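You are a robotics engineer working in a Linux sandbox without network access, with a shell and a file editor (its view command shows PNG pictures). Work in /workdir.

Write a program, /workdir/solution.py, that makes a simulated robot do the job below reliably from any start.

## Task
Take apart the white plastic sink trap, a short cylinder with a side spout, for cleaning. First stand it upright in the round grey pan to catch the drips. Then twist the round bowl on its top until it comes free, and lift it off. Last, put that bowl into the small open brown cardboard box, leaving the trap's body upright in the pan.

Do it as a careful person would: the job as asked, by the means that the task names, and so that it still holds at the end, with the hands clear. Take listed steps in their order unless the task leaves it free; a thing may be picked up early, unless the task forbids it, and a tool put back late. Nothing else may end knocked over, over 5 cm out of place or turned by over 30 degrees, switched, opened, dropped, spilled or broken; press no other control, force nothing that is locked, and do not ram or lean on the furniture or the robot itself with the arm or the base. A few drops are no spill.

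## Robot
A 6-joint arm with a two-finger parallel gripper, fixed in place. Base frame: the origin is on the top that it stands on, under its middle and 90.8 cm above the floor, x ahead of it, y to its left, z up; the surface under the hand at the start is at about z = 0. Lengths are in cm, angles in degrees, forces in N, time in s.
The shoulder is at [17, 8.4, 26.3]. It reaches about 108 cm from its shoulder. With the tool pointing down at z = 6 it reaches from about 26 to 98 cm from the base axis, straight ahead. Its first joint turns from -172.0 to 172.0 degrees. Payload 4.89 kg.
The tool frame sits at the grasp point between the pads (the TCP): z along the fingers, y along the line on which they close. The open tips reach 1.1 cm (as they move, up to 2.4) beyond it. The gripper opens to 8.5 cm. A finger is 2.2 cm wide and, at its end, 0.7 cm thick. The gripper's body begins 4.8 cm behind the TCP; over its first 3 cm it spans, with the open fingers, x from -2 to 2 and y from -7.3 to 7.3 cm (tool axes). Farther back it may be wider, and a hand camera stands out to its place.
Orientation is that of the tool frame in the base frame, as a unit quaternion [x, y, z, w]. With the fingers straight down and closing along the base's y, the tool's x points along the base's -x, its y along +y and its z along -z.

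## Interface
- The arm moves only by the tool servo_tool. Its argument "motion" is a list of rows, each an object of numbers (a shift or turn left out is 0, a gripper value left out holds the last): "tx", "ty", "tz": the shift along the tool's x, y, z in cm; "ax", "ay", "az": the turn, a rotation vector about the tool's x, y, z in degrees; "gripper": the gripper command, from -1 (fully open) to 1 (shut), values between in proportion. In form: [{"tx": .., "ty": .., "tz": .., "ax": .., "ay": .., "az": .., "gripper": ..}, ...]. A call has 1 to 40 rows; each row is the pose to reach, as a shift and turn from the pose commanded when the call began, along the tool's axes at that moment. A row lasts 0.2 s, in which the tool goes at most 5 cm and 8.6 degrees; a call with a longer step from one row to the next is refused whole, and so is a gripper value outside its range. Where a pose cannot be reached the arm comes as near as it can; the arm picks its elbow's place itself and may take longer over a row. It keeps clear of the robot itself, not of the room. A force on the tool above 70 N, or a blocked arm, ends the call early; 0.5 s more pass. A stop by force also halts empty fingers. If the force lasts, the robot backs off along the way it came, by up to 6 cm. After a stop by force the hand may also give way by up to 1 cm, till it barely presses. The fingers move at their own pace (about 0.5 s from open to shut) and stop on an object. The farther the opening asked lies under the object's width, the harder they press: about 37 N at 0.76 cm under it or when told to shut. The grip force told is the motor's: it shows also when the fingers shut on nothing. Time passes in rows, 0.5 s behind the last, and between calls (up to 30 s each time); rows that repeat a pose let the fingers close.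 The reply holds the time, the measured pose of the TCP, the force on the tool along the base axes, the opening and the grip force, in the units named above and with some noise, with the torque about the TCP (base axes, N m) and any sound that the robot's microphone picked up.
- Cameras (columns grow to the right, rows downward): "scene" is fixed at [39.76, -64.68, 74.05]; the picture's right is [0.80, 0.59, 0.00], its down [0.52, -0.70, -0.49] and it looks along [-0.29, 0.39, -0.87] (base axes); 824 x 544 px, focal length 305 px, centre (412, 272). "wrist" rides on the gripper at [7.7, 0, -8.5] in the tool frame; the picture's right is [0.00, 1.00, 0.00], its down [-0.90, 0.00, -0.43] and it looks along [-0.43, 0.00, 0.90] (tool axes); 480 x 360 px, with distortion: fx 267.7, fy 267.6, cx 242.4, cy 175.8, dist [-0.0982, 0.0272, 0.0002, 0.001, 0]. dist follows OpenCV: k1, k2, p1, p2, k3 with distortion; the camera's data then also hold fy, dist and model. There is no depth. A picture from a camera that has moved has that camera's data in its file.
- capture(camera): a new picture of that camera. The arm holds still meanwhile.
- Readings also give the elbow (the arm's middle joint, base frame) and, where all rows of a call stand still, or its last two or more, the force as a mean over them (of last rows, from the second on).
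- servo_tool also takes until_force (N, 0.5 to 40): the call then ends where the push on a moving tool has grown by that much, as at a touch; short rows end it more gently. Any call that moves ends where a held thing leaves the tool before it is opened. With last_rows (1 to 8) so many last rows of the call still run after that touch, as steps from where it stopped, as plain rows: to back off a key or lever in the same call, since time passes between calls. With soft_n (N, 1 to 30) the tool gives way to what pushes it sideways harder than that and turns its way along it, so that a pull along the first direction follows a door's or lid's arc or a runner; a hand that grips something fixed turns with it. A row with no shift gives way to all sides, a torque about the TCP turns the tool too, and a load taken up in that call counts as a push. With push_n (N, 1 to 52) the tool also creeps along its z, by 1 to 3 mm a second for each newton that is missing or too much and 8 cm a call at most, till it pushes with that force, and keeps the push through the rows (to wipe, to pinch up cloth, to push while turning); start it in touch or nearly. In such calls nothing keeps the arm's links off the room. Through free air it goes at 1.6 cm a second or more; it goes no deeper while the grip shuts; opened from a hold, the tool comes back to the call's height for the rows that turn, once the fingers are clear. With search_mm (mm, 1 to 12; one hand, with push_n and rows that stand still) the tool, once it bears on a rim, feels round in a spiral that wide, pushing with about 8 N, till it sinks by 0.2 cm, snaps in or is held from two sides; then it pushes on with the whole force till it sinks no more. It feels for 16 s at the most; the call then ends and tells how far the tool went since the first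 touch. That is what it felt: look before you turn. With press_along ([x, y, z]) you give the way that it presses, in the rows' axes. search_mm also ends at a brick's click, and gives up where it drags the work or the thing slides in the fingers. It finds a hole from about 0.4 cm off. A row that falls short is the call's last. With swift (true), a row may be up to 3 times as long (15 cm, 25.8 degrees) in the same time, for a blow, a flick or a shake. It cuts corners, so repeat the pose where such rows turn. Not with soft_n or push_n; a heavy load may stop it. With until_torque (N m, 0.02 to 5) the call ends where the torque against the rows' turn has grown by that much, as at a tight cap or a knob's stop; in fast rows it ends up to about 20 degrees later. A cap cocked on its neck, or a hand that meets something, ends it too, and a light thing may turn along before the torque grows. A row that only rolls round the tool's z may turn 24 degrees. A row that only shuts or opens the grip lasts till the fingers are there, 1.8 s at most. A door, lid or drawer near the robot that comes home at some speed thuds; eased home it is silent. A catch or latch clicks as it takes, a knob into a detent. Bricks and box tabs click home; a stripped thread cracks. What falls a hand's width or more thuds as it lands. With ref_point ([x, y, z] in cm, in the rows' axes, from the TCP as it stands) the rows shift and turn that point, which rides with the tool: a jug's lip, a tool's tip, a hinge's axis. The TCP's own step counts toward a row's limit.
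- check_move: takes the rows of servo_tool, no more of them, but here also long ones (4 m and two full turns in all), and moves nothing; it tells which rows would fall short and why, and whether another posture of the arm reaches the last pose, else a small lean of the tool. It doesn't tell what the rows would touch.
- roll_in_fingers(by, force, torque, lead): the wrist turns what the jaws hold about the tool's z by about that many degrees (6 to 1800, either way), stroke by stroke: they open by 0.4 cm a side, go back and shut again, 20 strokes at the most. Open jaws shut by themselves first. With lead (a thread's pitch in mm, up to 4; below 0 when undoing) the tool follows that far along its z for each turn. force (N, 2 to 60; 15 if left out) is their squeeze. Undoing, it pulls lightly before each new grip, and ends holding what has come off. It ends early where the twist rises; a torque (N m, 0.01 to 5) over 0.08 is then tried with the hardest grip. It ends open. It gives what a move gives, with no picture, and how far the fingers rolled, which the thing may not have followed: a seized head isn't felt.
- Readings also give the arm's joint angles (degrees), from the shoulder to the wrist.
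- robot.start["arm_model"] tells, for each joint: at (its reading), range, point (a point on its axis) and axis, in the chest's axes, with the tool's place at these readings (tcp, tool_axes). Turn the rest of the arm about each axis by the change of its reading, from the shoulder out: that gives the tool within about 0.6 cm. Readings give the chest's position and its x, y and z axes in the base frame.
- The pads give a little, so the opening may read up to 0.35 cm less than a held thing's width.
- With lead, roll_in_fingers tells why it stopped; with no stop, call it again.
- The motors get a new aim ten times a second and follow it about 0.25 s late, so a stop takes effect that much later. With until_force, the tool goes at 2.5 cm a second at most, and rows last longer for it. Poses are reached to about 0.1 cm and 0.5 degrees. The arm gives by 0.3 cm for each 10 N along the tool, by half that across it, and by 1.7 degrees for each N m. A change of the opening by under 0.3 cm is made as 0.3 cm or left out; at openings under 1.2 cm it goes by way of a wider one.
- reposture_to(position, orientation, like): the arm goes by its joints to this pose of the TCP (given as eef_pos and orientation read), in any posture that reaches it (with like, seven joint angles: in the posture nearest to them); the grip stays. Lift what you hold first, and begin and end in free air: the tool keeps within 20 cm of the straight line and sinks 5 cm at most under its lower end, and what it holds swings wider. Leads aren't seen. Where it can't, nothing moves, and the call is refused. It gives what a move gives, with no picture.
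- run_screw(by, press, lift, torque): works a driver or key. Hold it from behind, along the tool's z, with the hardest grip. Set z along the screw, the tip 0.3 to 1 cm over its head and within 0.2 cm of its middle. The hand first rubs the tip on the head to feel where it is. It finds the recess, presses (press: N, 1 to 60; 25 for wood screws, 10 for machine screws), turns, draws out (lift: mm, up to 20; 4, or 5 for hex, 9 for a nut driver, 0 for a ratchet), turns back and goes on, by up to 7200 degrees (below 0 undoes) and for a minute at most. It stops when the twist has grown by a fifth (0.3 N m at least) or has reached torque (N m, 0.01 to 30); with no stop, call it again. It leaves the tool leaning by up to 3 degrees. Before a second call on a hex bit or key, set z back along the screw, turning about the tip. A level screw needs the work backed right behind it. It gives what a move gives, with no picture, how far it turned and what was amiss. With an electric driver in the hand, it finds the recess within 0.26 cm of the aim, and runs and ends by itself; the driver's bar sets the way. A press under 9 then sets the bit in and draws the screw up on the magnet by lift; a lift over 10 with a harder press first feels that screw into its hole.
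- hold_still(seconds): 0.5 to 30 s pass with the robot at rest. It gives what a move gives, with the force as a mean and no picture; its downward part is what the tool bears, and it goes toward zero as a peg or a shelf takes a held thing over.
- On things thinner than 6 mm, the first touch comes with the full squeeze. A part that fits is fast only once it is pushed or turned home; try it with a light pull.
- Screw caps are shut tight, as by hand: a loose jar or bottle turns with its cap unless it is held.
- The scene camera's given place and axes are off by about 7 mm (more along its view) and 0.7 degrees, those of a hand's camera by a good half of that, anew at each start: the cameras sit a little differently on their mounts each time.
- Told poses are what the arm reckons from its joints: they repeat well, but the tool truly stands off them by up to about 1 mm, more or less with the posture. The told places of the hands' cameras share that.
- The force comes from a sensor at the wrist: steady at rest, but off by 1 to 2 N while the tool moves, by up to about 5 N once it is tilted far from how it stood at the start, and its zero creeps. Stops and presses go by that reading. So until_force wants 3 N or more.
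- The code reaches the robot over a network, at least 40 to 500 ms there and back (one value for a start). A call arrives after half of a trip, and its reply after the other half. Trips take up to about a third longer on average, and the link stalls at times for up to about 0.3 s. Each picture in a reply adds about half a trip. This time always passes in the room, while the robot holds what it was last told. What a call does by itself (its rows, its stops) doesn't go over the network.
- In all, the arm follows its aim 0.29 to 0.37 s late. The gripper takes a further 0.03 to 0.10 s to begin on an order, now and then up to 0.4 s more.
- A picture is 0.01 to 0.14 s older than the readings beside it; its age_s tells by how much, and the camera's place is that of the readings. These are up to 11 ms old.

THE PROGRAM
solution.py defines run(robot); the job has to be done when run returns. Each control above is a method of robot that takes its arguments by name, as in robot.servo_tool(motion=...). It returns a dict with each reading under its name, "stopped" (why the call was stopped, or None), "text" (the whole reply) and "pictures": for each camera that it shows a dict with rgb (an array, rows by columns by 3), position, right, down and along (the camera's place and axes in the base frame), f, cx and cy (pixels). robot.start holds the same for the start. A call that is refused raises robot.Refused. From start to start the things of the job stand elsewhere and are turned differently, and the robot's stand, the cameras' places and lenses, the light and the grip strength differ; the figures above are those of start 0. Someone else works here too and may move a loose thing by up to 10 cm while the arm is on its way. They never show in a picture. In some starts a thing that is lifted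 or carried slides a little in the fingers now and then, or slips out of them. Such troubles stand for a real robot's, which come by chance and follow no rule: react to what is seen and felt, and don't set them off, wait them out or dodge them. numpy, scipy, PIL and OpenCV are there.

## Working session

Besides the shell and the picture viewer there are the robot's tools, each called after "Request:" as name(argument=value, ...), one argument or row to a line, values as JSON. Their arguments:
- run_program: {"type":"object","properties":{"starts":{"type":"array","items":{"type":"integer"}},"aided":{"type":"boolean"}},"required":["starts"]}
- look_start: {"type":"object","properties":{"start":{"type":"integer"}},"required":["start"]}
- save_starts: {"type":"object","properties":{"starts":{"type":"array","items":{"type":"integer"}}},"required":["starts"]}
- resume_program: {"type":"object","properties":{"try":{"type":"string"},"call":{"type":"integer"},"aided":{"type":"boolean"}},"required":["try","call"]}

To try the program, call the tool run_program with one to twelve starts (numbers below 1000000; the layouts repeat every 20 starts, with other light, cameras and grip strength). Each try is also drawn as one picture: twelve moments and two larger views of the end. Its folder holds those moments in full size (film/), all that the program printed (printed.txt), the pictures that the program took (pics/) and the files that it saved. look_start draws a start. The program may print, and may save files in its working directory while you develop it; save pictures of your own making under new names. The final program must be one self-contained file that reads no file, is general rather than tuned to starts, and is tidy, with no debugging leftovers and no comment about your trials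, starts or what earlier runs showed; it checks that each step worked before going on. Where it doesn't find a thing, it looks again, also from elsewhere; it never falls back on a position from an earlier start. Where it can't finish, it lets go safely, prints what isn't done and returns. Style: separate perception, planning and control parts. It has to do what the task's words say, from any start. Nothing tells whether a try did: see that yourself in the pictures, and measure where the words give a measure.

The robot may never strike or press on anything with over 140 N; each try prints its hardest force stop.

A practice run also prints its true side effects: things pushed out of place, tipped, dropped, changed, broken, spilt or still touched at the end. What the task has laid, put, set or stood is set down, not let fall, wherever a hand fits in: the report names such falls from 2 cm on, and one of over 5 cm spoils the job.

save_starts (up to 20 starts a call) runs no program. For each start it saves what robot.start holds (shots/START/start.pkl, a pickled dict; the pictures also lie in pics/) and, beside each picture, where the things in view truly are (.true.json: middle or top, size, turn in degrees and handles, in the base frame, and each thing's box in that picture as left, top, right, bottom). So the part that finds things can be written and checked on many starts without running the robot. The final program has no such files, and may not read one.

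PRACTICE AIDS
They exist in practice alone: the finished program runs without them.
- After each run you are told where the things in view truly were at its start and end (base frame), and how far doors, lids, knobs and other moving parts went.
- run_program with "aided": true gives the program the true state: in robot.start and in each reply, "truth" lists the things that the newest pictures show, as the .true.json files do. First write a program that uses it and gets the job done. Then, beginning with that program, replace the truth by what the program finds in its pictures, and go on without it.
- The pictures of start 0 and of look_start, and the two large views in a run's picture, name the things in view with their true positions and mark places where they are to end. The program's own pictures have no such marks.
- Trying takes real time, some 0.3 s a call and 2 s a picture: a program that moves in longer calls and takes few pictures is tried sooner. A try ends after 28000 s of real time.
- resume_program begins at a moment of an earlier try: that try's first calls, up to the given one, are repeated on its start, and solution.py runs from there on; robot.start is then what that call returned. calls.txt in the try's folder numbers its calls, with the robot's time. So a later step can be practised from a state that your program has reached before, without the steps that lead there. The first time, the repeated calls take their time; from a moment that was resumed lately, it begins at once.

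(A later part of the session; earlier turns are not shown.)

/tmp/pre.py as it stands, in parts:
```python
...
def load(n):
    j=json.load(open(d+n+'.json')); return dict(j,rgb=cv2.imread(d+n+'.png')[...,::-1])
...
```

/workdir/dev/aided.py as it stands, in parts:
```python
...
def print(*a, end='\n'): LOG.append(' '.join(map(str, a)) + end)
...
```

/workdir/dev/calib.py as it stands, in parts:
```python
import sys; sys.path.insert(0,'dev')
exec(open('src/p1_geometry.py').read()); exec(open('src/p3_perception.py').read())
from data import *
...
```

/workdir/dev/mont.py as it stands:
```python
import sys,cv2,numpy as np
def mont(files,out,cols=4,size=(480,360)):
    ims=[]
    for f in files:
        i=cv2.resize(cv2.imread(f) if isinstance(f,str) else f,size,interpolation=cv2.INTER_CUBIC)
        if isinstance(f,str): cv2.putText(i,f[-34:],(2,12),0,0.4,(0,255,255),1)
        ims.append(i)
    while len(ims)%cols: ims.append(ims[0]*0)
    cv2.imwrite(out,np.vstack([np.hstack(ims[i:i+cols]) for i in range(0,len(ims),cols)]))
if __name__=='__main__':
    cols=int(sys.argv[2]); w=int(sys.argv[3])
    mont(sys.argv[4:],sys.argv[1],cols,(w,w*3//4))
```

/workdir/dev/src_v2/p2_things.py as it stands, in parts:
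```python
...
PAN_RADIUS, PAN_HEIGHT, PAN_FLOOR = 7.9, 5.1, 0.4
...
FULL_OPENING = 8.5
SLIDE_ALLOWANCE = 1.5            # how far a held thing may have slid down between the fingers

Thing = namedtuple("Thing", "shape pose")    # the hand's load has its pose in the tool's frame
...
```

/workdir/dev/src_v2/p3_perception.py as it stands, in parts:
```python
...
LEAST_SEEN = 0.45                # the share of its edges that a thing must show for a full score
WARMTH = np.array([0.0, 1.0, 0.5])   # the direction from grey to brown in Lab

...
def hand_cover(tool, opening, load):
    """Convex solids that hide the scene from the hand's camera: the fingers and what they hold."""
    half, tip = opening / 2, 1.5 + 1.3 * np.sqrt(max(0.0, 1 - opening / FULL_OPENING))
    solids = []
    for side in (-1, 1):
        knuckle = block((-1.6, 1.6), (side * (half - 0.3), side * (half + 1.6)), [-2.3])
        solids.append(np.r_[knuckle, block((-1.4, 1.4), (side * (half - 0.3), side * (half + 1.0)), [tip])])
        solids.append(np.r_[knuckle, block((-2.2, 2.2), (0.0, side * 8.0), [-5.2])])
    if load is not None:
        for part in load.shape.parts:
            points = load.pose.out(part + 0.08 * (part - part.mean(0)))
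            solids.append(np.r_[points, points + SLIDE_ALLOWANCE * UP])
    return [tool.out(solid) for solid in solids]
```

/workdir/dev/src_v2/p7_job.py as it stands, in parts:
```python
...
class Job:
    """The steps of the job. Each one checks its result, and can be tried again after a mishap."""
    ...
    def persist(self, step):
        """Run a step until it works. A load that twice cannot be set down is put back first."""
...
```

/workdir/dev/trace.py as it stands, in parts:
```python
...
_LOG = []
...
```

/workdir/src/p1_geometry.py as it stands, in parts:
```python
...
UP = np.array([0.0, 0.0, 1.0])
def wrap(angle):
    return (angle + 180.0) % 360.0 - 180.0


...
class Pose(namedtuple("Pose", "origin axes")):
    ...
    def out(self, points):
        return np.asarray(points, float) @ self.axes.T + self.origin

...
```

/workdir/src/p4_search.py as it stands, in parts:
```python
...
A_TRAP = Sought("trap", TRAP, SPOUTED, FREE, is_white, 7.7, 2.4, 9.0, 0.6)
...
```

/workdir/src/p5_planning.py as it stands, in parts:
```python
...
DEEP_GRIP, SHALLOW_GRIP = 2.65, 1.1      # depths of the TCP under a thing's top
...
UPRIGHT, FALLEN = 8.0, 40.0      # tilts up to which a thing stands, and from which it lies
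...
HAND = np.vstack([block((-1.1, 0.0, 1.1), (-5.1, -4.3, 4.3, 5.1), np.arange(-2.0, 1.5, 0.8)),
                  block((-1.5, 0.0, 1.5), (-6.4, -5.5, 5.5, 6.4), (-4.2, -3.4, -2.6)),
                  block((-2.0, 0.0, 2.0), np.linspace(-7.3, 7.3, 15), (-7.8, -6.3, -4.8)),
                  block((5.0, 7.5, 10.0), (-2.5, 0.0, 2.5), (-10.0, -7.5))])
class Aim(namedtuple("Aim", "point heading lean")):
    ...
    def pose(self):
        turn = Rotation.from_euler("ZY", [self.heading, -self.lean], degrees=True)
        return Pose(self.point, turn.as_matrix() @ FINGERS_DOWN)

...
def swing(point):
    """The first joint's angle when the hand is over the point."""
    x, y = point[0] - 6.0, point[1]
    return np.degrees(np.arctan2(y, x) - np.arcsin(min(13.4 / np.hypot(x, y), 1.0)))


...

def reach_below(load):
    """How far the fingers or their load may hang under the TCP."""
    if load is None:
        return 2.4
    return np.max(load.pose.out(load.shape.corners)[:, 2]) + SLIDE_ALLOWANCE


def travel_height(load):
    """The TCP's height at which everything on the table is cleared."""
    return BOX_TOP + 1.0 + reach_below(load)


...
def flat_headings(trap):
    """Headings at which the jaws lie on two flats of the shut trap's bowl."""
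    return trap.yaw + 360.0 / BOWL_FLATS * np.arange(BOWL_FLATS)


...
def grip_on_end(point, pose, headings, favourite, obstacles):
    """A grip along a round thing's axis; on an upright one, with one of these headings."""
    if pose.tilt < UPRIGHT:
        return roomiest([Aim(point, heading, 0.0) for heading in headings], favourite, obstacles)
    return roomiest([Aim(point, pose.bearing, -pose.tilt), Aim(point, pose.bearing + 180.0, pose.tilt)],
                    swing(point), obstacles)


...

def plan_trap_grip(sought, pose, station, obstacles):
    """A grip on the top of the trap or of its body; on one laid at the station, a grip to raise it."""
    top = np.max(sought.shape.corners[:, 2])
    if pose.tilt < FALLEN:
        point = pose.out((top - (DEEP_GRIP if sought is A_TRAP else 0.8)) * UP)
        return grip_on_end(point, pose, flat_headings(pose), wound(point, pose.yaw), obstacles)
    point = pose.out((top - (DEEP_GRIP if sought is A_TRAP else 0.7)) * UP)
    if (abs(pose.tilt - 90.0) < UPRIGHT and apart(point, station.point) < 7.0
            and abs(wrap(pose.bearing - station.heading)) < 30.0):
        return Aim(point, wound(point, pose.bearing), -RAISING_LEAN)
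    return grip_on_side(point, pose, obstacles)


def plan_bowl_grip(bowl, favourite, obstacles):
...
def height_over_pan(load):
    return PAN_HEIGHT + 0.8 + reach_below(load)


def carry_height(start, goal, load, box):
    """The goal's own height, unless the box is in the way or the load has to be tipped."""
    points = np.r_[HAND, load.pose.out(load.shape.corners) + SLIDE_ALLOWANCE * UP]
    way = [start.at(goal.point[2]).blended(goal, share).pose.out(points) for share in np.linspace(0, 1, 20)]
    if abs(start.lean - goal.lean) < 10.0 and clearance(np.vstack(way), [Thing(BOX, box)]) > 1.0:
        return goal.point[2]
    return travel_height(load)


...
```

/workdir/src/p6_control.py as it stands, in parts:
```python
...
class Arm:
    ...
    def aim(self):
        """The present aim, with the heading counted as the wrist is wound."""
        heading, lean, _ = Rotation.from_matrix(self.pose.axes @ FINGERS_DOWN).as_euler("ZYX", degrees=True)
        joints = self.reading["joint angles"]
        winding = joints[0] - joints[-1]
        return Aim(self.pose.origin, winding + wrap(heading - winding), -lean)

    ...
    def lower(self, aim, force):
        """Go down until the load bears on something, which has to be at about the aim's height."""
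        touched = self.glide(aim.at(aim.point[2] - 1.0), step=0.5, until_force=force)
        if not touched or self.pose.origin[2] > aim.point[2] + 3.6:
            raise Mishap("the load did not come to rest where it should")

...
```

Request:
run_program(
  starts=[312,313,314,315,316,317,318,319,327,339,347,359],
)

```text
start 312: the program ran to its end; ended at 285 s after 128 calls; force stops 0; side effects: drip pan was pushed out of place; picture: runs/024_start312/film.png
truly, at the start (base frame, cm): bottle trap middle [58.0, -57.9, 3.5], turned -45.0 degrees; drip pan middle [69.3, -41.0, 2.5], turned -45.0 degrees; trap bowl middle [56.6, -56.5, 7.8], turned -45.0 degrees; small open carton middle [47.9, -15.4, 6.6], turned 139.0 degrees; hinge plate middle [50.6, -12.9, 0.9], turned 138.0 degrees; hinge plate middle [47.1, -18.1, 0.9], turned 139.0 degrees; hinged side panel middle [26.9, 1.4, 1.9], turned 132.0 degrees
truly, at the end (base frame, cm): bottle trap middle [88.9, -25.5, 3.9], turned -12.0 degrees; drip pan middle [88.1, -27.2, 2.5], turned -66.0 degrees; trap bowl middle [48.8, -15.2, 3.6], turned 160.0 degrees; small open carton middle [47.9, -15.4, 6.6], turned 139.0 degrees; hinge plate middle [47.1, -18.1, 0.9], turned 139.0 degrees; line laser middle [84.9, -63.6, 5.0], turned 155.0 degrees
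truly, parts that move: hinge adjusting screw turns from 0 (shut) to 360 (open) degrees: -0 at the start, -0 to -0 on the way, -0 at the end; line laser switch turns from 0 (shut) to 50 (open) degrees: -0 at the start, -0 to -0 on the way, -0 at the end
Mishap: the load slipped out of the fingers.
Mishap: the load did not come to rest where it should.
Mishap: the load did not come to rest where it should.
Done: the bowl is in the box, and the body stands upright in the pan.

start 313: the program ran to its end; ended at 199 s after 86 calls; force stops 0; side effects: none; picture: runs/024_start313/film.png
truly, at the start (base frame, cm): bottle trap middle [58.0, -57.9, 3.5], turned -45.0 degrees; drip pan middle [69.3, -41.0, 2.5], turned -45.0 degrees; trap bowl middle [56.6, -56.5, 7.8], turned -45.0 degrees; small open carton middle [64.4, -18.1, 6.6], turned -30.0 degrees; brass nut middle [43.2, -48.8, 0.7], turned -45.0 degrees
truly, at the end (base frame, cm): bottle trap middle [70.6, -39.8, 3.9], turned -22.0 degrees; drip pan middle [69.3, -41.0, 2.5], turned -45.0 degrees; trap bowl middle [63.9, -18.6, 3.6], turned 146.0 degrees; small open carton middle [64.5, -18.1, 6.6], turned -30.0 degrees; line laser switch middle [83.9, -65.7, 10.8], turned to -0.0 degrees (shut 0.0, open 50.0); line laser middle [84.9, -63.6, 5.0], turned 155.0 degrees; brass nut middle [43.2, -48.8, 0.7], turned -45.0 degrees; snag list middle [33.2, -29.0, 0.0], its own corners [[46.1, -28.8, 0.0], [28.9, -16.8, 0.1], [20.3, -29.1, 0.0], [37.5, -41.1, 0.0]], 100% lying open
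truly, parts that move: line laser switch turns from 0 (shut) to 50 (open) degrees: -0 at the start, -0 to -0 on the way, -0 at the end
Done: the bowl is in the box, and the body stands upright in the pan.

start 314: the program ran to its end; ended at 208 s after 93 calls; force stops 0; side effects: none; picture: runs/024_start314/film.png
truly, at the start (base frame, cm): bottle trap middle [58.0, -57.9, 3.5], turned -45.0 degrees; drip pan middle [69.3, -41.0, 2.5], turned -45.0 degrees; trap bowl middle [56.6, -56.5, 7.8], turned -45.0 degrees; small open carton middle [63.2, -9.4, 6.6], turned 19.0 degrees; hinge plate middle [64.0, -13.0, 0.9], turned 18.0 degrees; hinge plate middle [61.2, -7.3, 0.9], turned 19.0 degrees
truly, at the end (base frame, cm): bottle trap middle [70.0, -39.8, 3.9], turned -31.0 degrees; drip pan middle [69.3, -41.0, 2.5], turned -45.0 degrees; trap bowl middle [63.0, -10.3, 3.6], turned 144.0 degrees; small open carton middle [63.2, -9.4, 6.6], turned 19.0 degrees; line laser switch middle [83.9, -65.7, 10.8], turned to -0.0 degrees (shut 0.0, open 50.0); line laser middle [84.9, -63.6, 5.0], turned 155.0 degrees; brass nut middle [43.2, -48.8, 0.7], turned -45.0 degrees; snag list middle [33.2, -29.0, 0.0], its own corners [[46.1, -28.8, 0.0], [28.9, -16.8, 0.1], [20.3, -29.1, 0.0], [37.5, -41.1, 0.0]], 100% lying open
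truly, parts that move: line laser switch turns from 0 (shut) to 50 (open) degrees: -0 at the start, -0 to -0 on the way, -0 at the end; hinge adjusting screw turns from 0 (shut) to 360 (open) degrees: -0 at the start, -0 to -0 on the way, -0 at the end
Done: the bowl is in the box, and the body stands upright in the pan.

start 315: the program ran to its end; ended at 207 s after 87 calls; force stops 0; side effects: none; picture: runs/024_start315/film.png
truly, at the start (base frame, cm): bottle trap middle [58.0, -57.9, 3.5], turned -45.0 degrees; drip pan middle [69.3, -41.0, 2.5], turned -45.0 degrees; trap bowl middle [56.6, -56.5, 7.8], turned -45.0 degrees; small open carton middle [61.4, 0.1, 6.6], turned -50.0 degrees; hinge plate middle [58.3, -2.0, 0.9], turned -52.0 degrees; hinge plate middle [62.6, 2.6, 0.9], turned -50.0 degrees
truly, at the end (base frame, cm): bottle trap middle [69.8, -39.9, 3.9], turned -26.0 degrees; drip pan middle [69.3, -41.0, 2.5], turned -45.0 degrees; trap bowl middle [60.4, 0.0, 3.6], turned 145.0 degrees; small open carton middle [61.4, 0.1, 6.6], turned -50.0 degrees; line laser switch middle [83.9, -65.7, 10.8], turned to -0.0 degrees (shut 0.0, open 50.0); brass nut middle [43.2, -48.8, 0.7], turned -45.0 degrees; line laser middle [84.9, -63.6, 5.0], turned 155.0 degrees; snag list middle [33.2, -29.0, 0.0], its own corners [[46.1, -28.8, 0.0], [28.9, -16.8, 0.1], [20.3, -29.1, 0.0], [37.5, -41.1, 0.0]], 100% lying open
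truly, parts that move: line laser switch turns from 0 (shut) to 50 (open) degrees: -0 at the start, -0 to -0 on the way, -0 at the end
Done: the bowl is in the box, and the body stands upright in the pan.

start 316: the program ran to its end; ended at 204 s after 88 calls; force stops 0; side effects: none; picture: runs/024_start316/film.png
truly, at the start (base frame, cm): bottle trap middle [57.9, -57.9, 3.5], turned -45.0 degrees; drip pan middle [69.3, -41.0, 2.5], turned -45.0 degrees; trap bowl middle [56.6, -56.6, 7.8], turned -45.0 degrees; small open carton middle [47.1, -10.2, 6.6], turned 54.0 degrees
truly, at the end (base frame, cm): bottle trap middle [69.7, -39.3, 3.9], turned -5.0 degrees; drip pan middle [69.3, -41.0, 2.5], turned -44.0 degrees; trap bowl middle [47.4, -11.1, 3.6], turned 172.0 degrees; small open carton middle [47.1, -10.2, 6.6], turned 54.0 degrees; line laser switch middle [83.9, -65.8, 10.8], turned to -0.0 degrees (shut 0.0, open 50.0); line laser middle [84.9, -63.6, 5.0], turned 155.0 degrees; brass nut middle [43.1, -48.8, 0.7], turned -45.0 degrees; snag list middle [33.2, -29.0, 0.0], its own corners [[46.1, -28.9, 0.0], [28.9, -16.8, 0.1], [20.3, -29.1, 0.0], [37.5, -41.2, 0.0]], 100% lying open
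truly, parts that move: hinge adjusting screw turns from 0 (shut) to 360 (open) degrees: -0 at the start, -0 to -0 on the way, -0 at the end; line laser switch turns from 0 (shut) to 50 (open) degrees: -0 at the start, -0 to -0 on the way, -0 at the end
Done: the bowl is in the box, and the body stands upright in the pan.

start 317: the program ran to its end; ended at 231 s after 91 calls; force stops 0; side effects: none; picture: runs/024_start317/film.png
truly, at the start (base frame, cm): bottle trap middle [58.0, -57.9, 3.5], turned -45.0 degrees; drip pan middle [69.3, -41.0, 2.5], turned -45.0 degrees; trap bowl middle [56.6, -56.5, 7.8], turned -45.0 degrees; small open carton middle [50.3, -20.3, 6.6], turned 138.0 degrees
truly, at the end (base frame, cm): bottle trap middle [69.9, -39.5, 3.9], turned -16.0 degrees; drip pan middle [69.3, -41.0, 2.5], turned -45.0 degrees; trap bowl middle [51.2, -20.2, 3.6], turned 136.0 degrees; small open carton middle [50.3, -20.4, 6.6], turned 138.0 degrees; line laser switch middle [83.9, -65.7, 10.8], turned to -0.0 degrees (shut 0.0, open 50.0); line laser middle [84.9, -63.6, 5.0], turned 155.0 degrees; brass nut middle [43.2, -48.8, 0.7], turned -45.0 degrees; snag list middle [33.2, -29.0, 0.0], its own corners [[46.1, -28.8, 0.0], [28.9, -16.8, 0.1], [20.3, -29.1, 0.0], [37.5, -41.1, 0.0]], 100% lying open
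truly, parts that move: line laser switch turns from 0 (shut) to 50 (open) degrees: -0 at the start, -0 to -0 on the way, -0 at the end; hinge adjusting screw turns from 0 (shut) to 360 (open) degrees: -0 at the start, -0 to -0 on the way, -0 at the end
Done: the bowl is in the box, and the body stands upright in the pan.

start 318: the program ran to its end; ended at 200 s after 87 calls; force stops 0; side effects: none; picture: runs/024_start318/film.png
truly, at the start (base frame, cm): bottle trap middle [58.0, -57.9, 3.5], turned -45.0 degrees; drip pan middle [69.3, -41.0, 2.5], turned -45.0 degrees; trap bowl middle [56.6, -56.5, 7.8], turned -45.0 degrees; small open carton middle [56.1, -18.3, 6.6], turned -67.0 degrees; brass nut middle [43.2, -48.8, 0.7], turned -45.0 degrees; snag list middle [33.2, -29.0, 0.0], its own corners [[46.1, -28.8, 0.0], [28.9, -16.8, 0.1], [20.3, -29.1, 0.0], [37.5, -41.1, 0.0]], 100% lying open
truly, at the end (base frame, cm): bottle trap middle [70.1, -39.6, 3.9], turned -12.0 degrees; drip pan middle [69.3, -41.0, 2.5], turned -45.0 degrees; small open carton middle [56.1, -18.3, 6.6], turned -67.0 degrees; line laser switch middle [83.9, -65.7, 10.8], turned to -0.0 degrees (shut 0.0, open 50.0); brass nut middle [43.2, -48.8, 0.7], turned -45.0 degrees; hinge plate middle [52.5, -19.3, 0.9], turned -68.0 degrees; line laser middle [84.9, -63.6, 5.0], turned 155.0 degrees; snag list middle [33.2, -29.0, 0.0], its own corners [[46.1, -28.8, 0.0], [28.9, -16.8, 0.1], [20.3, -29.1, 0.0], [37.5, -41.1, 0.0]], 100% lying open
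truly, parts that move: line laser switch turns from 0 (shut) to 50 (open) degrees: -0 at the start, -0 to -0 on the way, -0 at the end
Done: the bowl is in the box, and the body stands upright in the pan.

start 319: the program ran to its end; ended at 223 s after 88 calls; force stops 0; side effects: none; picture: runs/024_start319/film.png
truly, at the start (base frame, cm): bottle trap middle [82.0, 0.0, 3.5], turned 0.0 degrees; drip pan middle [78.0, 20.0, 2.5], turned 0.0 degrees; trap bowl middle [80.0, 0.0, 7.8], turned 0.0 degrees; small open carton middle [64.0, 37.8, 6.6], turned 71.0 degrees
truly, at the end (base frame, cm): bottle trap middle [77.5, 21.3, 3.9], turned 15.0 degrees; drip pan middle [78.0, 20.0, 2.5], turned 0.0 degrees; trap bowl middle [64.5, 37.1, 3.6], turned -168.0 degrees; small open carton middle [64.0, 37.8, 6.6], turned 71.0 degrees; hinge plate middle [67.4, 36.3, 0.9], turned 70.0 degrees; line laser switch middle [105.8, 12.8, 10.8], turned to -0.0 degrees (shut 0.0, open 50.0); line laser middle [105.0, 15.0, 5.0], turned -160.0 degrees; brass nut middle [65.0, -4.0, 0.7], turned 0.0 degrees; snag list middle [44.0, 3.0, 0.0], its own corners [[53.0, 12.2, 0.0], [32.4, 8.6, 0.1], [35.0, -6.2, 0.0], [55.6, -2.6, 0.0]], 100% lying open
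truly, parts that move: line laser switch turns from 0 (shut) to 50 (open) degrees: -0 at the start, -0 to -0 on the way, -0 at the end; top narrow island unit drawer slides from 0 (shut) to 475 (open) mm: 0 at the start, 0 to 0 on the way, 0 at the end
Done: the bowl is in the box, and the body stands upright in the pan.

start 327: the program ran to its end; ended at 201 s after 87 calls; force stops 0; side effects: none; picture: runs/024_start327/film.png
truly, at the start (base frame, cm): bottle trap middle [82.0, 0.0, 3.5], turned 0.0 degrees; drip pan middle [78.0, 20.0, 2.5], turned 0.0 degrees; trap bowl middle [80.0, 0.0, 7.8], turned 0.0 degrees; small open carton middle [70.8, 45.5, 6.6], turned 80.0 degrees
truly, at the end (base frame, cm): bottle trap middle [77.6, 21.6, 3.9], turned 15.0 degrees; drip pan middle [78.0, 20.0, 2.5], turned 0.0 degrees; trap bowl middle [71.5, 45.0, 3.6], turned -176.0 degrees; small open carton middle [70.8, 45.5, 6.6], turned 80.0 degrees; line laser switch middle [105.8, 12.8, 10.8], turned to -0.0 degrees (shut 0.0, open 50.0); line laser middle [105.0, 15.0, 5.0], turned -160.0 degrees; brass nut middle [65.0, -4.0, 0.7], turned 0.0 degrees; snag list middle [44.0, 3.0, 0.0], its own corners [[53.0, 12.2, 0.0], [32.4, 8.6, 0.1], [35.0, -6.2, 0.0], [55.6, -2.6, 0.0]], 100% lying open
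truly, parts that move: line laser switch turns from 0 (shut) to 50 (open) degrees: -0 at the start, -0 to -0 on the way, -0 at the end; top narrow island unit drawer slides from 0 (shut) to 475 (open) mm: 0 at the start, 0 to 0 on the way, 0 at the end; island cupboard door turns from 0 (shut) to 108 (open) degrees: 0 at the start, 0 to 0 on the way, 0 at the end
Done: the bowl is in the box, and the body stands upright in the pan.

start 339: the program ran to its end; ended at 215 s after 87 calls; force stops 0; side effects: none; picture: runs/024_start339/film.png
truly, at the start (base frame, cm): bottle trap middle [82.0, 0.0, 3.5], turned 0.0 degrees; drip pan middle [78.0, 20.0, 2.5], turned 0.0 degrees; trap bowl middle [80.0, 0.0, 7.8], turned 0.0 degrees; small open carton middle [64.0, 37.8, 6.6], turned 71.0 degrees
truly, at the end (base frame, cm): bottle trap middle [77.5, 21.9, 3.9], turned 29.0 degrees; drip pan middle [78.0, 20.0, 2.5], turned 1.0 degrees; trap bowl middle [64.6, 37.1, 3.6], turned -158.0 degrees; small open carton middle [64.0, 37.8, 6.6], turned 71.0 degrees; hinge plate middle [67.4, 36.3, 0.9], turned 70.0 degrees; line laser switch middle [105.8, 12.8, 10.8], turned to -0.0 degrees (shut 0.0, open 50.0); line laser middle [105.0, 15.0, 5.0], turned -160.0 degrees; brass nut middle [65.0, -4.0, 0.7], turned 0.0 degrees; snag list middle [44.0, 3.0, 0.0], its own corners [[53.0, 12.2, 0.0], [32.4, 8.6, 0.1], [35.0, -6.2, 0.0], [55.6, -2.6, 0.0]], 100% lying open
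truly, parts that move: line laser switch turns from 0 (shut) to 50 (open) degrees: -0 at the start, -0 to -0 on the way, -0 at the end
Done: the bowl is in the box, and the body stands upright in the pan.

start 347: the program ran to its end; ended at 227 s after 89 calls; force stops 0; side effects: bottle trap tipped; bottle trap on the floor; trap bowl on the floor; worktop nut was pushed out of place; picture: runs/024_start347/film.png
truly, at the start (base frame, cm): bottle trap middle [82.0, 0.0, 3.5], turned 0.0 degrees; drip pan middle [78.0, 20.0, 2.5], turned 0.0 degrees; trap bowl middle [80.0, 0.0, 7.8], turned 0.0 degrees; small open carton middle [70.8, 45.5, 6.6], turned 80.0 degrees
truly, at the end (base frame, cm): drip pan middle [78.0, 20.0, 2.5], turned 0.0 degrees; small open carton middle [70.8, 45.5, 6.6], turned 80.0 degrees; hinge adjusting screw middle [16.0, 20.1, 3.5], turned to -0.0 degrees (shut 0.0, open 360.0); hinged side panel middle [18.0, 20.0, 1.9], turned 177.0 degrees; snag list middle [44.0, 3.0, 0.0], its own corners [[53.0, 12.2, 0.0], [32.4, 8.6, 0.1], [35.0, -6.2, 0.0], [55.6, -2.6, 0.0]], 100% lying open
truly, parts that move: line laser switch turns from 0 (shut) to 50 (open) degrees: -0 at the start, -0 to -0 on the way, -0 at the end; hinge adjusting screw turns from 0 (shut) to 360 (open) degrees: -0 at the start, -0 to -0 on the way, -0 at the end
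Mishap: the load slipped out of the fingers.
Stopped: the trap is nowhere to be seen. Not done: stand the trap in the pan; twist the bowl free and lift it off; put the bowl in the box; make sure that the body is upright in the pan.

start 359: the program ran to its end; ended at 205 s after 86 calls; force stops 0; side effects: none; picture: runs/024_start359/film.png
truly, at the start (base frame, cm): bottle trap middle [82.0, 0.0, 3.5], turned 0.0 degrees; drip pan middle [78.0, 20.0, 2.5], turned 0.0 degrees; trap bowl middle [80.0, 0.0, 7.8], turned 0.0 degrees; small open carton middle [64.0, 37.8, 6.6], turned 71.0 degrees
truly, at the end (base frame, cm): bottle trap middle [77.8, 21.4, 3.9], turned 12.0 degrees; drip pan middle [78.0, 20.0, 2.5], turned 0.0 degrees; trap bowl middle [64.6, 36.9, 3.6], turned -169.0 degrees; small open carton middle [64.0, 37.8, 6.6], turned 71.0 degrees; hinge plate middle [67.4, 36.3, 0.9], turned 70.0 degrees; line laser switch middle [105.8, 12.8, 10.8], turned to -0.0 degrees (shut 0.0, open 50.0); line laser middle [105.0, 15.0, 5.0], turned -160.0 degrees; brass nut middle [65.0, -4.0, 0.7], turned 0.0 degrees; snag list middle [44.0, 3.0, 0.0], its own corners [[53.0, 12.2, 0.0], [32.4, 8.6, 0.1], [35.0, -6.2, 0.0], [55.6, -2.6, 0.0]], 100% lying open
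truly, parts that move: line laser switch turns from 0 (shut) to 50 (open) degrees: -0 at the start, -0 to -0 on the way, -0 at the end; top narrow island unit drawer slides from 0 (shut) to 475 (open) mm: 0 at the start, 0 to 0 on the way, 0 at the end
Done: the bowl is in the box, and the body stands upright in the pan.
```

```bash
cd /workdir; python dev/summ.py 024 | cut -c1-230; echo; grep -v "pic \| search " runs/024_start312/log.txt | cut -c1-210 | head -42; echo; grep -v "pic \| search " runs/024_start347/log.txt | cut -c1-210 | head -12
```

```text
024_start312 g19.8 box67 pan84 tra92 tra93 pan65 pan69 tra90 pan69 bod86 pan73 ; last 91 91 02 69 01 71 89 89 90 52 68 ; tw |P30 36 36 47 32 12 10 |P14 9 8 8 8 |P14 8 9 10 ; z 11.32 4.51
      67 stand_trap Mishap('the load slipped out of the fingers') A(56.63,-56.73,14.76 h-45 l0)
      119 stand_trap Mishap('the load did not come to rest where it should') A(77.71,-31.75,11.36 h-46 l0)
024_start313 g32.5 box57 pan79 tra89 tra81 pan77 bod79 pan80 ; last 81 77 83 80 79 56 70 ; tw |P49 47 36 16 12 |P14 9 7 8 8 |P14 7 10 11 ; z 7.89 4.54
024_start314 g36.2 box64 pan86 tra94 tra93 pan78 bod90 pan83 ; last 92 84 92 90 87 53 76 ; tw |P50 45 31 12 10 |P14 8 8 7 6 |P14 7 9 9 ; z 7.78 4.49
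024_start315 g36.8 box63 pan88 tra95 tra92 pan82 bod90 pan87 ; last 94 86 91 90 87 60 74 ; tw |P50 48 29 11 12 |P14 8 9 8 8 |P14 8 12 12 ; z 7.82 4.58
024_start316 g27.0 box63 pan85 tra94 tra89 pan78 bod90 pan83 ; last 91 85 92 86 79 58 75 ; tw |P40 45 41 37 21 8 7 |P14 8 8 7 |P14 8 13 10 ; z 7.77 4.55
024_start317 g28.3 box69 pan86 tra93 tra91 pan78 bod89 pan83 ; last 92 83 90 88 89 56 72 ; tw |P42 43 45 40 19 10 |P14 7 6 6 9 |P14 8 11 10 ; z 7.74 4.56
024_start318 g21.0 box65 pan87 tra94 tra91 pan80 bod90 pan83 ; last 93 88 89 90 80 54 68 ; tw |P31 33 34 45 26 8 8 |P14 5 5 6 |P14 5 7 6 ; z 7.71 5.23
024_start319 g33.5 box61 pan87 tra94 tra90 pan81 bod89 pan85 ; last 91 81 91 89 89 60 77 ; tw |P50 47 30 3 8 |P14 5 8 6 5 |P14 5 9 7 ; z 7.78 4.60
024_start327 g29.5 box64 pan87 tra94 tra90 pan78 bod90 pan83 ; last 92 77 90 88 80 53 75 ; tw |P45 47 35 16 10 |P14 8 7 3 8 |P14 7 12 10 ; z 7.84 4.59
024_start339 g20.3 box64 pan87 tra95 tra90 pan81 bod89 pan84 ; last 91 77 90 90 86 57 75 ; tw |P31 34 40 38 19 5 |P14 6 6 8 5 |P14 7 8 9 ; z 7.79 4.57
024_start347 g box60 pan86 tra95 traX traX traX traX traX traX ; last 92 ; tw  ; z 
      75 stand_trap Mishap('the load slipped out of the fingers') A(80.11,-0.04,14.80 h0 l0)
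      221 stand_trap Stuck('the trap is nowhere to be seen') A(32.17,27.07,24.73 h106 l-0)
024_start359 g33.6 box62 pan84 tra94 tra91 pan79 bod89 pan83 ; last 93 74 90 89 81 54 77 ; tw |P50 48 33 11 9 |P14 6 5 6 6 |P14 5 8 9 ; z 7.80 4.51

20 enter  -> True  box (48.37,-14.93,0.00 y139 t0) [0.67] mount [ 0.18 -0.26  0.35  0.23  0.37  0.16]
31 enter  -> True  pan (69.25,-41.14,0.00 y0 t0) [0.84] mount [ 0.13 -0.28  0.45  0.23  0.48  0.19]
53 enter  -> True  trap (56.52,-56.68,-0.03 y-45 t0) [0.92] mount [ 0.09 -0.26  0.46  0.27  0.56  0.25]
53 survey  -> None A(57.82,-55.56,24.65 h-139 l0) F[-0.5, 0.6, 0.3] Tz0.0 w8.53 g0.1 
59 find_again [trap (56.52,-56.68,-0.03 y-45 t0)] -> M0.91@(56.58,-56.72,-0.03 y-45 t0)  
65 grip [A(56.59,-56.72,7.32 h-45 l0) (56.58,-56.72,-0.03 y-45 t0) 6.82] -> None A(56.60,-56.70,7.38 h-45 l-0) F[-0.2, 0.5, 0.6] Tz-0.01 w6.8 g19.4 
67 stand_trap RAISED Mishap('the load slipped out of the fingers') A(56.63,-56.73,14.76 h-45 l0) F[0.2, 0.7, -0.1] Tz-0.02 w0.76 g3.2 stopped in row 7: the held thing left the tool; the commanded pose is now th
83 enter  -> True  trap (54.85,-54.62,-0.04 y-47 t0) [0.93] mount [ 0.1  -0.29  0.46  0.22  0.57  0.18]
89 find_again [trap (54.85,-54.62,-0.04 y-47 t0)] -> M0.91@(54.88,-54.62,-0.04 y-47 t0)  
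95 grip [A(54.90,-54.62,7.31 h-47 l0) (54.88,-54.62,-0.04 y-47 t0) 6.82] -> None A(54.88,-54.60,7.30 h-47 l-0) F[-0.4, 0.4, 0.8] Tz0.0 w6.8 g19.9 
99 find_again [pan (69.25,-41.14,0.00 y0 t0)] -> M0.02@(70.30,-41.40,0.00 y0 t0)  
112 enter  -> True  pan (78.38,-33.70,0.00 y0 t0) [0.65] mount [ 0.16 -0.36  0.36  0.1   0.47  0.27]
116 find_again [pan (78.38,-33.70,0.00 y0 t0)] -> M0.69@(78.46,-33.51,0.00 y0 t0)  
119 lower RAISED Mishap('the load did not come to rest where it should') A(77.71,-31.75,11.36 h-46 l0) F[-0.1, 0.5, -1.0] Tz-0.01 w6.84 g19.4 stopped in row 9: the force on the tool changed by as much as was as
119 stand_trap RAISED Mishap('the load did not come to rest where it should') A(77.71,-31.75,11.36 h-46 l0) F[-0.1, 0.5, -1.0] Tz-0.01 w6.84 g19.4 stopped in row 9: the force on the tool changed by as much as w
132 lower RAISED Mishap('the load did not come to rest where it should') A(54.93,-54.63,10.92 h-47 l0) F[0.2, 0.7, -1.0] Tz0.0 w6.8 g19.4 stopped in row 27: the force on the tool changed by as much as was asked
132 put_back RAISED Mishap('the load did not come to rest where it should') A(54.93,-54.63,10.92 h-47 l0) F[0.2, 0.7, -1.0] Tz0.0 w6.8 g19.4 stopped in row 27: the force on the tool changed by as much as was as
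136 find_again [pan (78.38,-33.70,0.00 y0 t0)] -> M0.01@(77.98,-32.98,0.00 y0 t0)  
148 enter  -> True  pan (88.03,-27.37,0.00 y0 t0) [0.69] mount [ 0.14 -0.33  0.35  0.14  0.47  0.53]
153 find_again [pan (88.03,-27.37,0.00 y0 t0)] -> M0.71@(88.11,-27.29,0.00 y0 t0)  
156 lower [A(87.32,-25.41,7.74 h-45 l-0)] -> None A(87.33,-25.37,11.32 h-45 l-0) F[0.3, 0.4, -0.7] Tz0.0 w6.8 g19.5 
170 enter  -> True  trap (87.13,-25.21,0.35 y-47 t0) [0.90] mount [ 0.15 -0.26  0.35  0.27  0.41  0.61]
170 enter  -> True  pan (88.06,-27.31,0.00 y0 t0) [0.69] mount [ 0.12 -0.14  0.49  0.46  0.49  0.32]
170 stand_trap  -> None A(84.03,-26.09,24.74 h54 l0) F[0.2, 0.3, 0.5] Tz-0.01 w8.53 g0.0 
181 find_again [bowl (87.12,-25.20,6.10 y0 t0)] -> M0.89@(87.02,-25.15,6.10 y0 t0)  
188 grip [A(87.02,-25.15,7.95 h-194 l0) (87.02,-25.15,6.10 y0 t0) 6.82] -> None A(87.08,-25.14,8.00 h-194 l-0) F[0.3, 0.7, 0.8] Tz0.0 w6.91 g19.5 
190 twist [0.00 8 30.00] -> 0.03 A(87.25,-25.22,7.12 h-194 l-1) F[-5.0, 2.4, 29.8] Tz-0.03 w6.91 g19.8 
192 twist [12.00 3 30.00] -> 0.36 A(87.41,-25.29,7.13 h-183 l-1) F[-0.3, 2.0, 30.6] Tz-0.36 w6.91 g19.6 
193 twist [12.00 3 30.00] -> 0.36 A(87.40,-25.19,7.14 h-171 l-1) F[1.4, 1.5, 29.9] Tz-0.36 w6.91 g20.0 
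195 twist [12.00 3 30.00] -> 0.47 A(87.40,-25.21,7.14 h-159 l-1) F[3.5, 2.4, 30.4] Tz-0.47 w6.91 g20.1 
196 twist [12.00 3 30.00] -> 0.32 A(87.38,-25.20,7.15 h-147 l-1) F[1.0, 1.4, 30.5] Tz-0.32 w6.91 g19.5 
198 twist [12.00 3 36.00] -> 0.12 A(87.37,-25.20,7.15 h-134 l-1) F[-1.7, 4.5, 37.4] Tz-0.12 w6.91 g19.8 
199 twist [12.00 3 36.00] -> 0.10 A(87.36,-25.20,7.15 h-122 l-1) F[-4.7, 5.8, 39.5] Tz-0.1 w6.95 g19.1 
200 twist [0.00 3 14.00] -> 0.08 A(87.29,-25.21,7.18 h-122 l-1) F[3.4, 0.5, 14.9] Tz-0.08 w6.95 g20.0 
202 twist [66.02 6 14.00] -> 0.09 A(87.15,-25.25,7.25 h-56 l-0) F[1.4, 1.3, 15.7] Tz-0.09 w6.95 g19.1 
204 twist [66.02 6 14.00] -> 0.08 A(87.16,-25.30,7.28 h10 l-0) F[-0.2, -0.1, 14.7] Tz-0.08 w6.95 g19.6 
206 twist [66.02 6 14.00] -> 0.08 A(87.21,-25.30,7.31 h76 l-0) F[1.7, 0.1, 12.5] Tz-0.08 w6.95 g19.7 
208 twist [66.02 6 14.00] -> 0.08 A(87.28,-25.28,7.38 h142 l-0) F[1.1, -0.7, 14.4] Tz-0.08 w6.95 g20.1 
209 stop_pressing [] -> None A(87.09,-25.17,7.41 h142 l-0) F[0.8, -0.2, 2.6] Tz-0.06 w6.95 g19.9 
225 find_again [bowl (87.09,-25.17,6.10 y0 t0)] -> M0.89@(86.93,-25.15,6.10 y0 t0)  
231 grip [A(86.93,-25.15,7.95 h-194 l0) (86.93,-25.15,6.10 y0 t0) 6.82] -> None A(86.92,-25.19,8.04 h-194 l0) F[0.1, 0.2, 0.6] Tz-0.01 w6.88 g19.6 
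233 twist [0.00 3 14.00] -> 0.07 A(87.00,-25.23,7.99 h-195 l-0) F[-2.4, 1.6, 12.9] Tz-0.07 w6.88 g20.0 

25 enter  -> True  box (71.62,45.32,0.00 y81 t0) [0.60] mount [ 0.18  0.32  0.02  0.4  -0.51 -0.26]
38 enter  -> True  pan (78.00,19.93,0.00 y0 t0) [0.86] mount [-0.07  0.15  0.1  -0.01  0.19  0.04]
60 enter  -> True  trap (80.00,-0.04,-0.05 y0 t0) [0.95] mount [-0.19  0.02  0.15 -0.22  0.42  0.21]
60 survey  -> None A(79.28,-1.71,24.71 h70 l0) F[-0.2, 0.1, 0.3] Tz0.01 w8.53 g0.1 
66 find_again [trap (80.00,-0.04,-0.05 y0 t0)] -> M0.92@(80.08,-0.07,-0.05 y0 t0)  
73 grip [A(80.09,-0.09,7.30 h0 l0) (80.08,-0.07,-0.05 y0 t0) 6.82] -> None A(80.11,-0.02,7.35 h0 l0) F[-0.1, 0.3, 0.1] Tz-0.02 w6.79 g23.1 
75 stand_trap RAISED Mishap('the load slipped out of the fingers') A(80.11,-0.04,14.80 h0 l0) F[0.0, 0.1, -1.0] Tz0.0 w3.81 g3.8 stopped in row 7: the held thing left the tool; the commanded pose is now the mea
120 enter  -> False  trap (80.00,-0.04,-0.05 y0 t0) [0.00] mount [-0.19  0.02  0.15 -0.22  0.42  0.21]
141 enter  -> False  trap (80.00,-0.04,-0.05 y0 t0) [0.00] mount [-0.19  0.02  0.15 -0.22  0.42  0.21]
154 enter  -> False  trap (80.00,-0.04,-0.05 y0 t0) [0.00] mount [-0.19  0.02  0.15 -0.22  0.42  0.21]
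180 enter  -> False  trap (80.00,-0.04,-0.05 y0 t0) [0.00] mount [-0.19  0.02  0.15 -0.22  0.42  0.21]
210 enter  -> False  trap (80.00,-0.04,-0.05 y0 t0) [0.00] mount [-0.19  0.02  0.15 -0.22  0.42  0.21]
```

View /workdir/runs/024_start312/film.png

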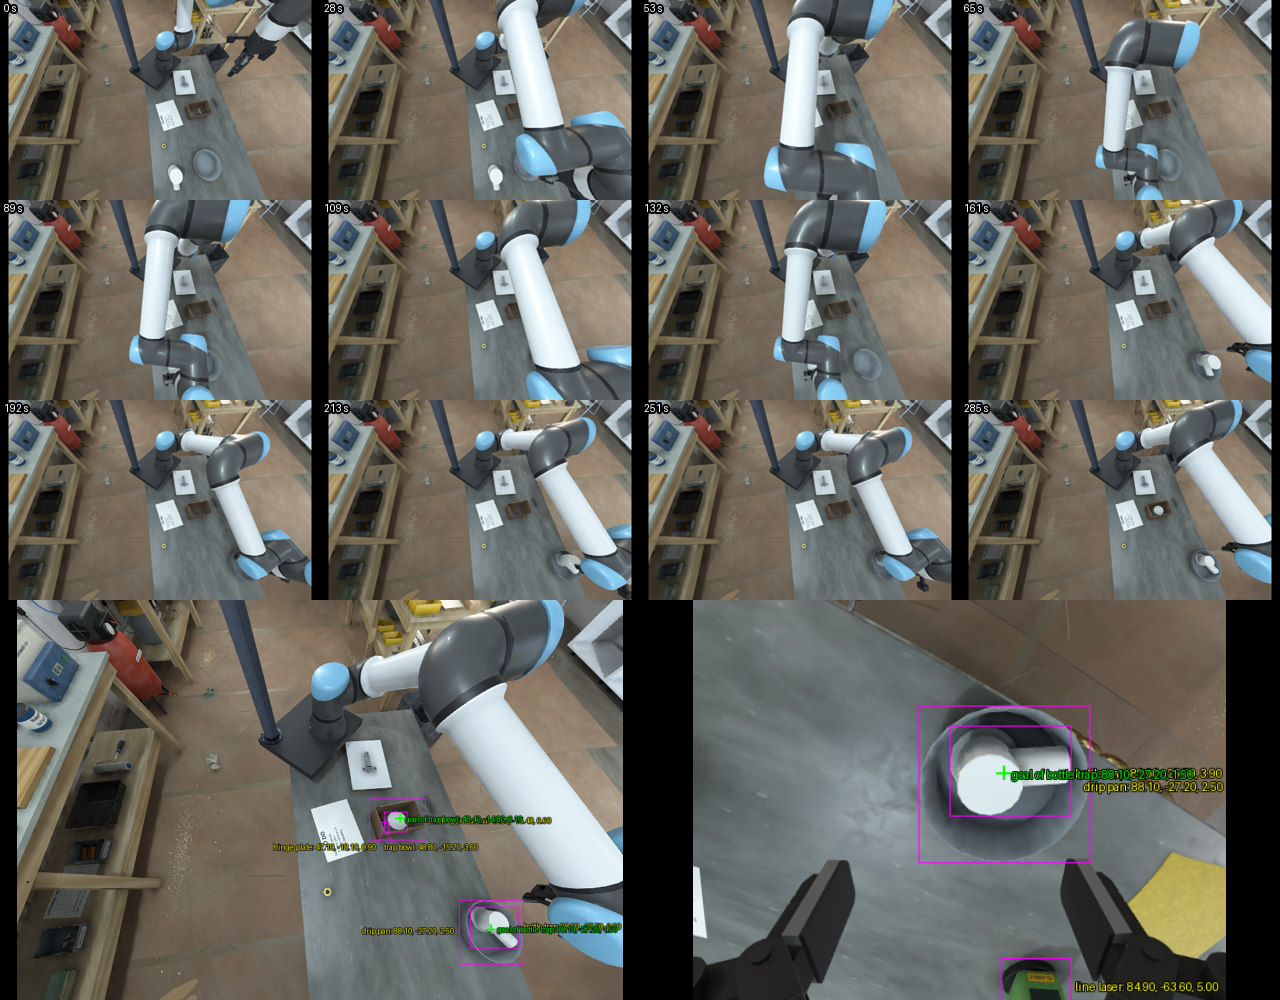

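```bash
cd /workdir; for d in runs/014_start114 runs/015_start225; do grep -v "pic \| search " $d/log.txt | grep -m1 -B1 -A2 RAISED | cut -c1-200; done; python - <<'E'
import glob,json
for s in (301,306):
    d=f'runs/021_start{s}'
    print(s,[ (f[-13:-11],[round(x,1) for x in json.load(open(f))['position']]) for f in sorted(glob.glob(d+'/pics/*_wrist.json'))[10:16:4]])
    print(''.join(open(d+'/calls.txt').readlines()[19:28]).replace('\n','; '))
E
ls runs/024_start347/film; python - <<'E'
import sys,glob; sys.path.insert(0,'/workdir/dev')
from mont import mont
d='/workdir/runs/024_start347/'
mont(sorted(glob.glob(d+'film/*'))[3:6]+sorted(glob.glob(d+'pics/*wrist.png'))[10:13],'/tmp/m.png',3,(420,290))
E
```

```text
55 grip [A(56.68,-56.61,7.28 h-45 l0) (56.70,-56.59,-0.07 y-45 t0) 6.82] -> None A(56.67,-56.66,7.39 h-45 l0) F[-0.3, -1.5, 2.7] Tz0.0 w6.8 g40.6 
57 stand_trap RAISED Mishap('the load slipped out of the fingers') A(56.66,-56.62,14.28 h-45 l0) F[-0.9, -0.1, -1.0] Tz-0.01 w0.96 g3.6 stopped in row 7: the held thing left the tool; the commanded po
70 enter  -> True  trap (55.46,-55.90,-0.08 y-30 t0) [0.95 0.96 0.91] mount [ 0.27  0.36  0.79 -0.13 -0.08  0.12]
75 find_again [(55.46,-55.90,-0.08 y-30 t0)] -> M0.90@(55.43,-55.91,-0.08 y-30 t0)  
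56 grip [A(56.47,-56.57,7.35 h-45 l0) (56.49,-56.57,0.00 y-45 t0) 6.82] -> None A(56.54,-56.53,7.35 h-45 l0) F[0.0, -0.3, 0.4] Tz-0.02 w6.8 g19.5 
58 stand_trap RAISED Mishap('the load slipped out of the fingers') A(56.53,-56.55,14.74 h-45 l0) F[-0.5, -0.1, -0.9] Tz0.0 w2.11 g1.5 stopped in row 7: the held thing left the tool; the commanded pose
71 enter  -> True  trap (54.56,-54.60,-0.04 y-41 t0) [0.96 0.97 0.92] mount [-0.05  0.11  1.09  0.01 -0.01 -0.05]
76 find_again [(54.56,-54.60,-0.04 y-41 t0)] -> M0.87@(54.56,-54.58,-0.04 y-41 t0)  
301 [('28', [51.4, -51.1, 24.9]), ('46', [50.6, -49.4, 24.8])]
20 64.7 s capture; 21 69.5 s servo_tool; 22 71.4 s servo_tool; 23 73.5 s servo_tool; 24 75.3 s servo_tool; 25 77.3 s servo_tool; 26 80.1 s servo_tool; 27 80.4 s capture; 28 85.0 s servo_tool; 
306 [('26', [51.2, -51.2, 24.8]), ('43', [48.3, -51.7, 24.9])]
20 53.5 s capture; 21 57.9 s servo_tool; 22 59.6 s servo_tool; 23 61.5 s servo_tool; 24 63.0 s servo_tool; 25 64.7 s servo_tool; 26 67.2 s servo_tool; 27 67.2 s capture; 28 71.5 s servo_tool; 
00_0s.png
01_20s.png
02_52s.png
03_66s.png
04_85s.png
05_94s.png
06_120s.png
07_141s.png
08_166s.png
09_185s.png
10_213s.png
11_227s.png
```

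View /tmp/m.png

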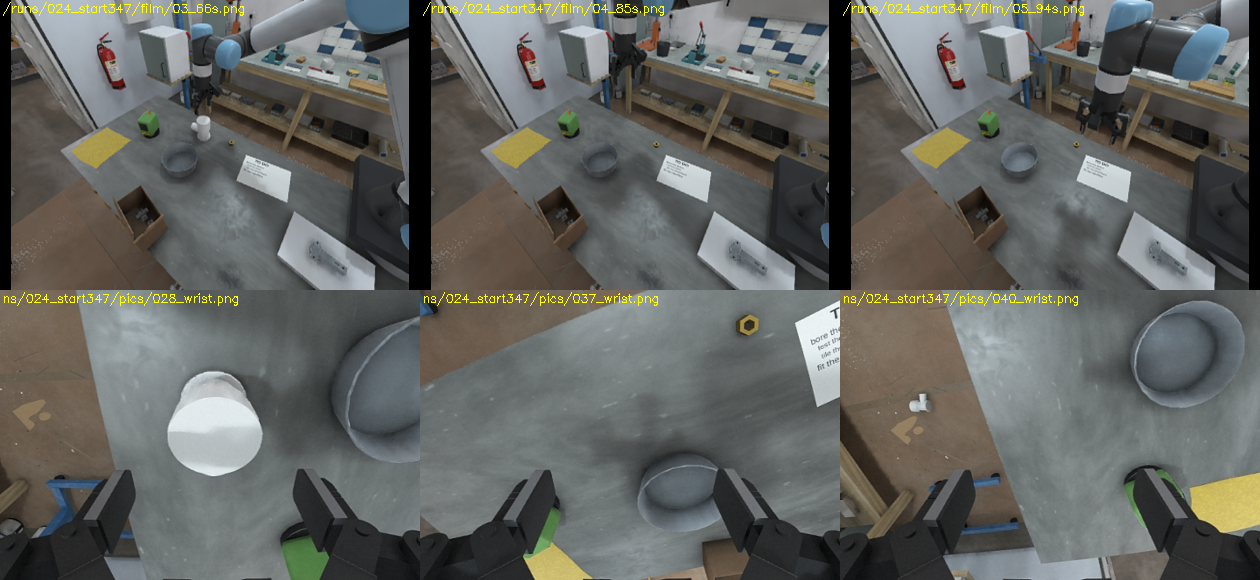

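```bash
cd /workdir; python - <<'E'
p='src/p2_things.py'
s=open(p).read()
s=s.replace("SLIDE_ALLOWANCE = 1.5            # how far a held thing may have slid down between the fingers\n",
"TIP_REACH = 1.8                  # how far the fingertips stand out beyond the TCP in a grip\n")
open(p,'w').write(s)
p='src/p3_perception.py'
s=open(p).read()
s=s.replace("points + SLIDE_ALLOWANCE * UP","points + USUAL_SLIDE * UP")
s=s.replace("WARMTH = np","USUAL_SLIDE = 1.5                # how far a held thing is masked beyond where it was gripped\nWARMTH = np")
open(p,'w').write(s)
p='src/p5_planning.py'
s=open(p).read()
old=s[s.index("def reach_below"):s.index("def travel_height")]
new='''def lowest_hang(load):
    """The load's corners in the tool's frame when it has slid down to the very fingertips."""
    corners = load.pose.out(load.shape.corners)
    return corners + (TIP_REACH - corners[:, 2].min()) * UP


def reach_below(load):
    """How far the fingers or their load may hang under the TCP."""
    return 2.4 if load is None else lowest_hang(load)[:, 2].max()


'''
s=s.replace(old,new)
s=s.replace("points = np.r_[HAND, load.pose.out(load.shape.corners) + SLIDE_ALLOWANCE * UP]","points = np.r_[HAND, load.pose.out(load.shape.corners), lowest_hang(load)]")
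s=s.replace("return PAN_HEIGHT + 0.8 + reach_below(load)","return PAN_HEIGHT + 0.4 + reach_below(load)")
old=s[s.index("def plan_trap_grip"):s.index("    point = pose.out((top - (DEEP_GRIP if sought is A_TRAP else 0.7))")]
new='''def plan_trap_grip(sought, pose, station, obstacles):
    """A grip on the top of the trap or of its body; on one laid at the station, a grip to raise it.

    On the trap the jaws close along the spout, whose weight then cannot swing it between them.
    On the lower body a finger would meet the spout that way.
    """
    top = np.max(sought.shape.corners[:, 2])
    if pose.tilt < FALLEN:
        point = pose.out((top - (DEEP_GRIP if sought is A_TRAP else 0.8)) * UP)
        ways = pose.yaw + np.array([-90.0, 90.0] if sought is A_TRAP else [0.0, 180.0])
        favourite = swing(point) + min(wrap(ways - swing(point)), key=abs)
        return grip_on_end(point, pose, flat_headings(pose), favourite, obstacles)
'''
s=s.replace(old,new)
open(p,'w').write(s)
p='src/p6_control.py'
s=open(p).read()
s=s.replace('''        if not touched or self.pose.origin[2] > aim.point[2] + 3.6:''','''        if not touched or self.pose.origin[2] > aim.point[2] + DEEP_GRIP + TIP_REACH:''')
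s=s.replace('''"""Go down until the load bears on something, which has to be at about the aim's height."""''','''"""Go down until the load bears on something: at the aim's height, or higher if it has slid."""''')
open(p,'w').write(s)
E
grep -n SLIDE src/*; cat > /tmp/x.py <<'E'


def run(robot):
    _LOG.clear()
    job = Job(robot)
    try:
        for step in (job.survey, job.stand_trap): job.persist(step)
    except Stuck as s: print(s)
    finally: open('log.txt', 'w').write('\n'.join(_LOG) + '\n')
E
dev/build.sh dev/trace.py /tmp/x.py
```

```text
src/p3_perception.py:14:USUAL_SLIDE = 1.5                # how far a held thing is masked beyond where it was gripped
src/p3_perception.py:177:            solids.append(np.r_[points, points + USUAL_SLIDE * UP])
1380 solution.py
```

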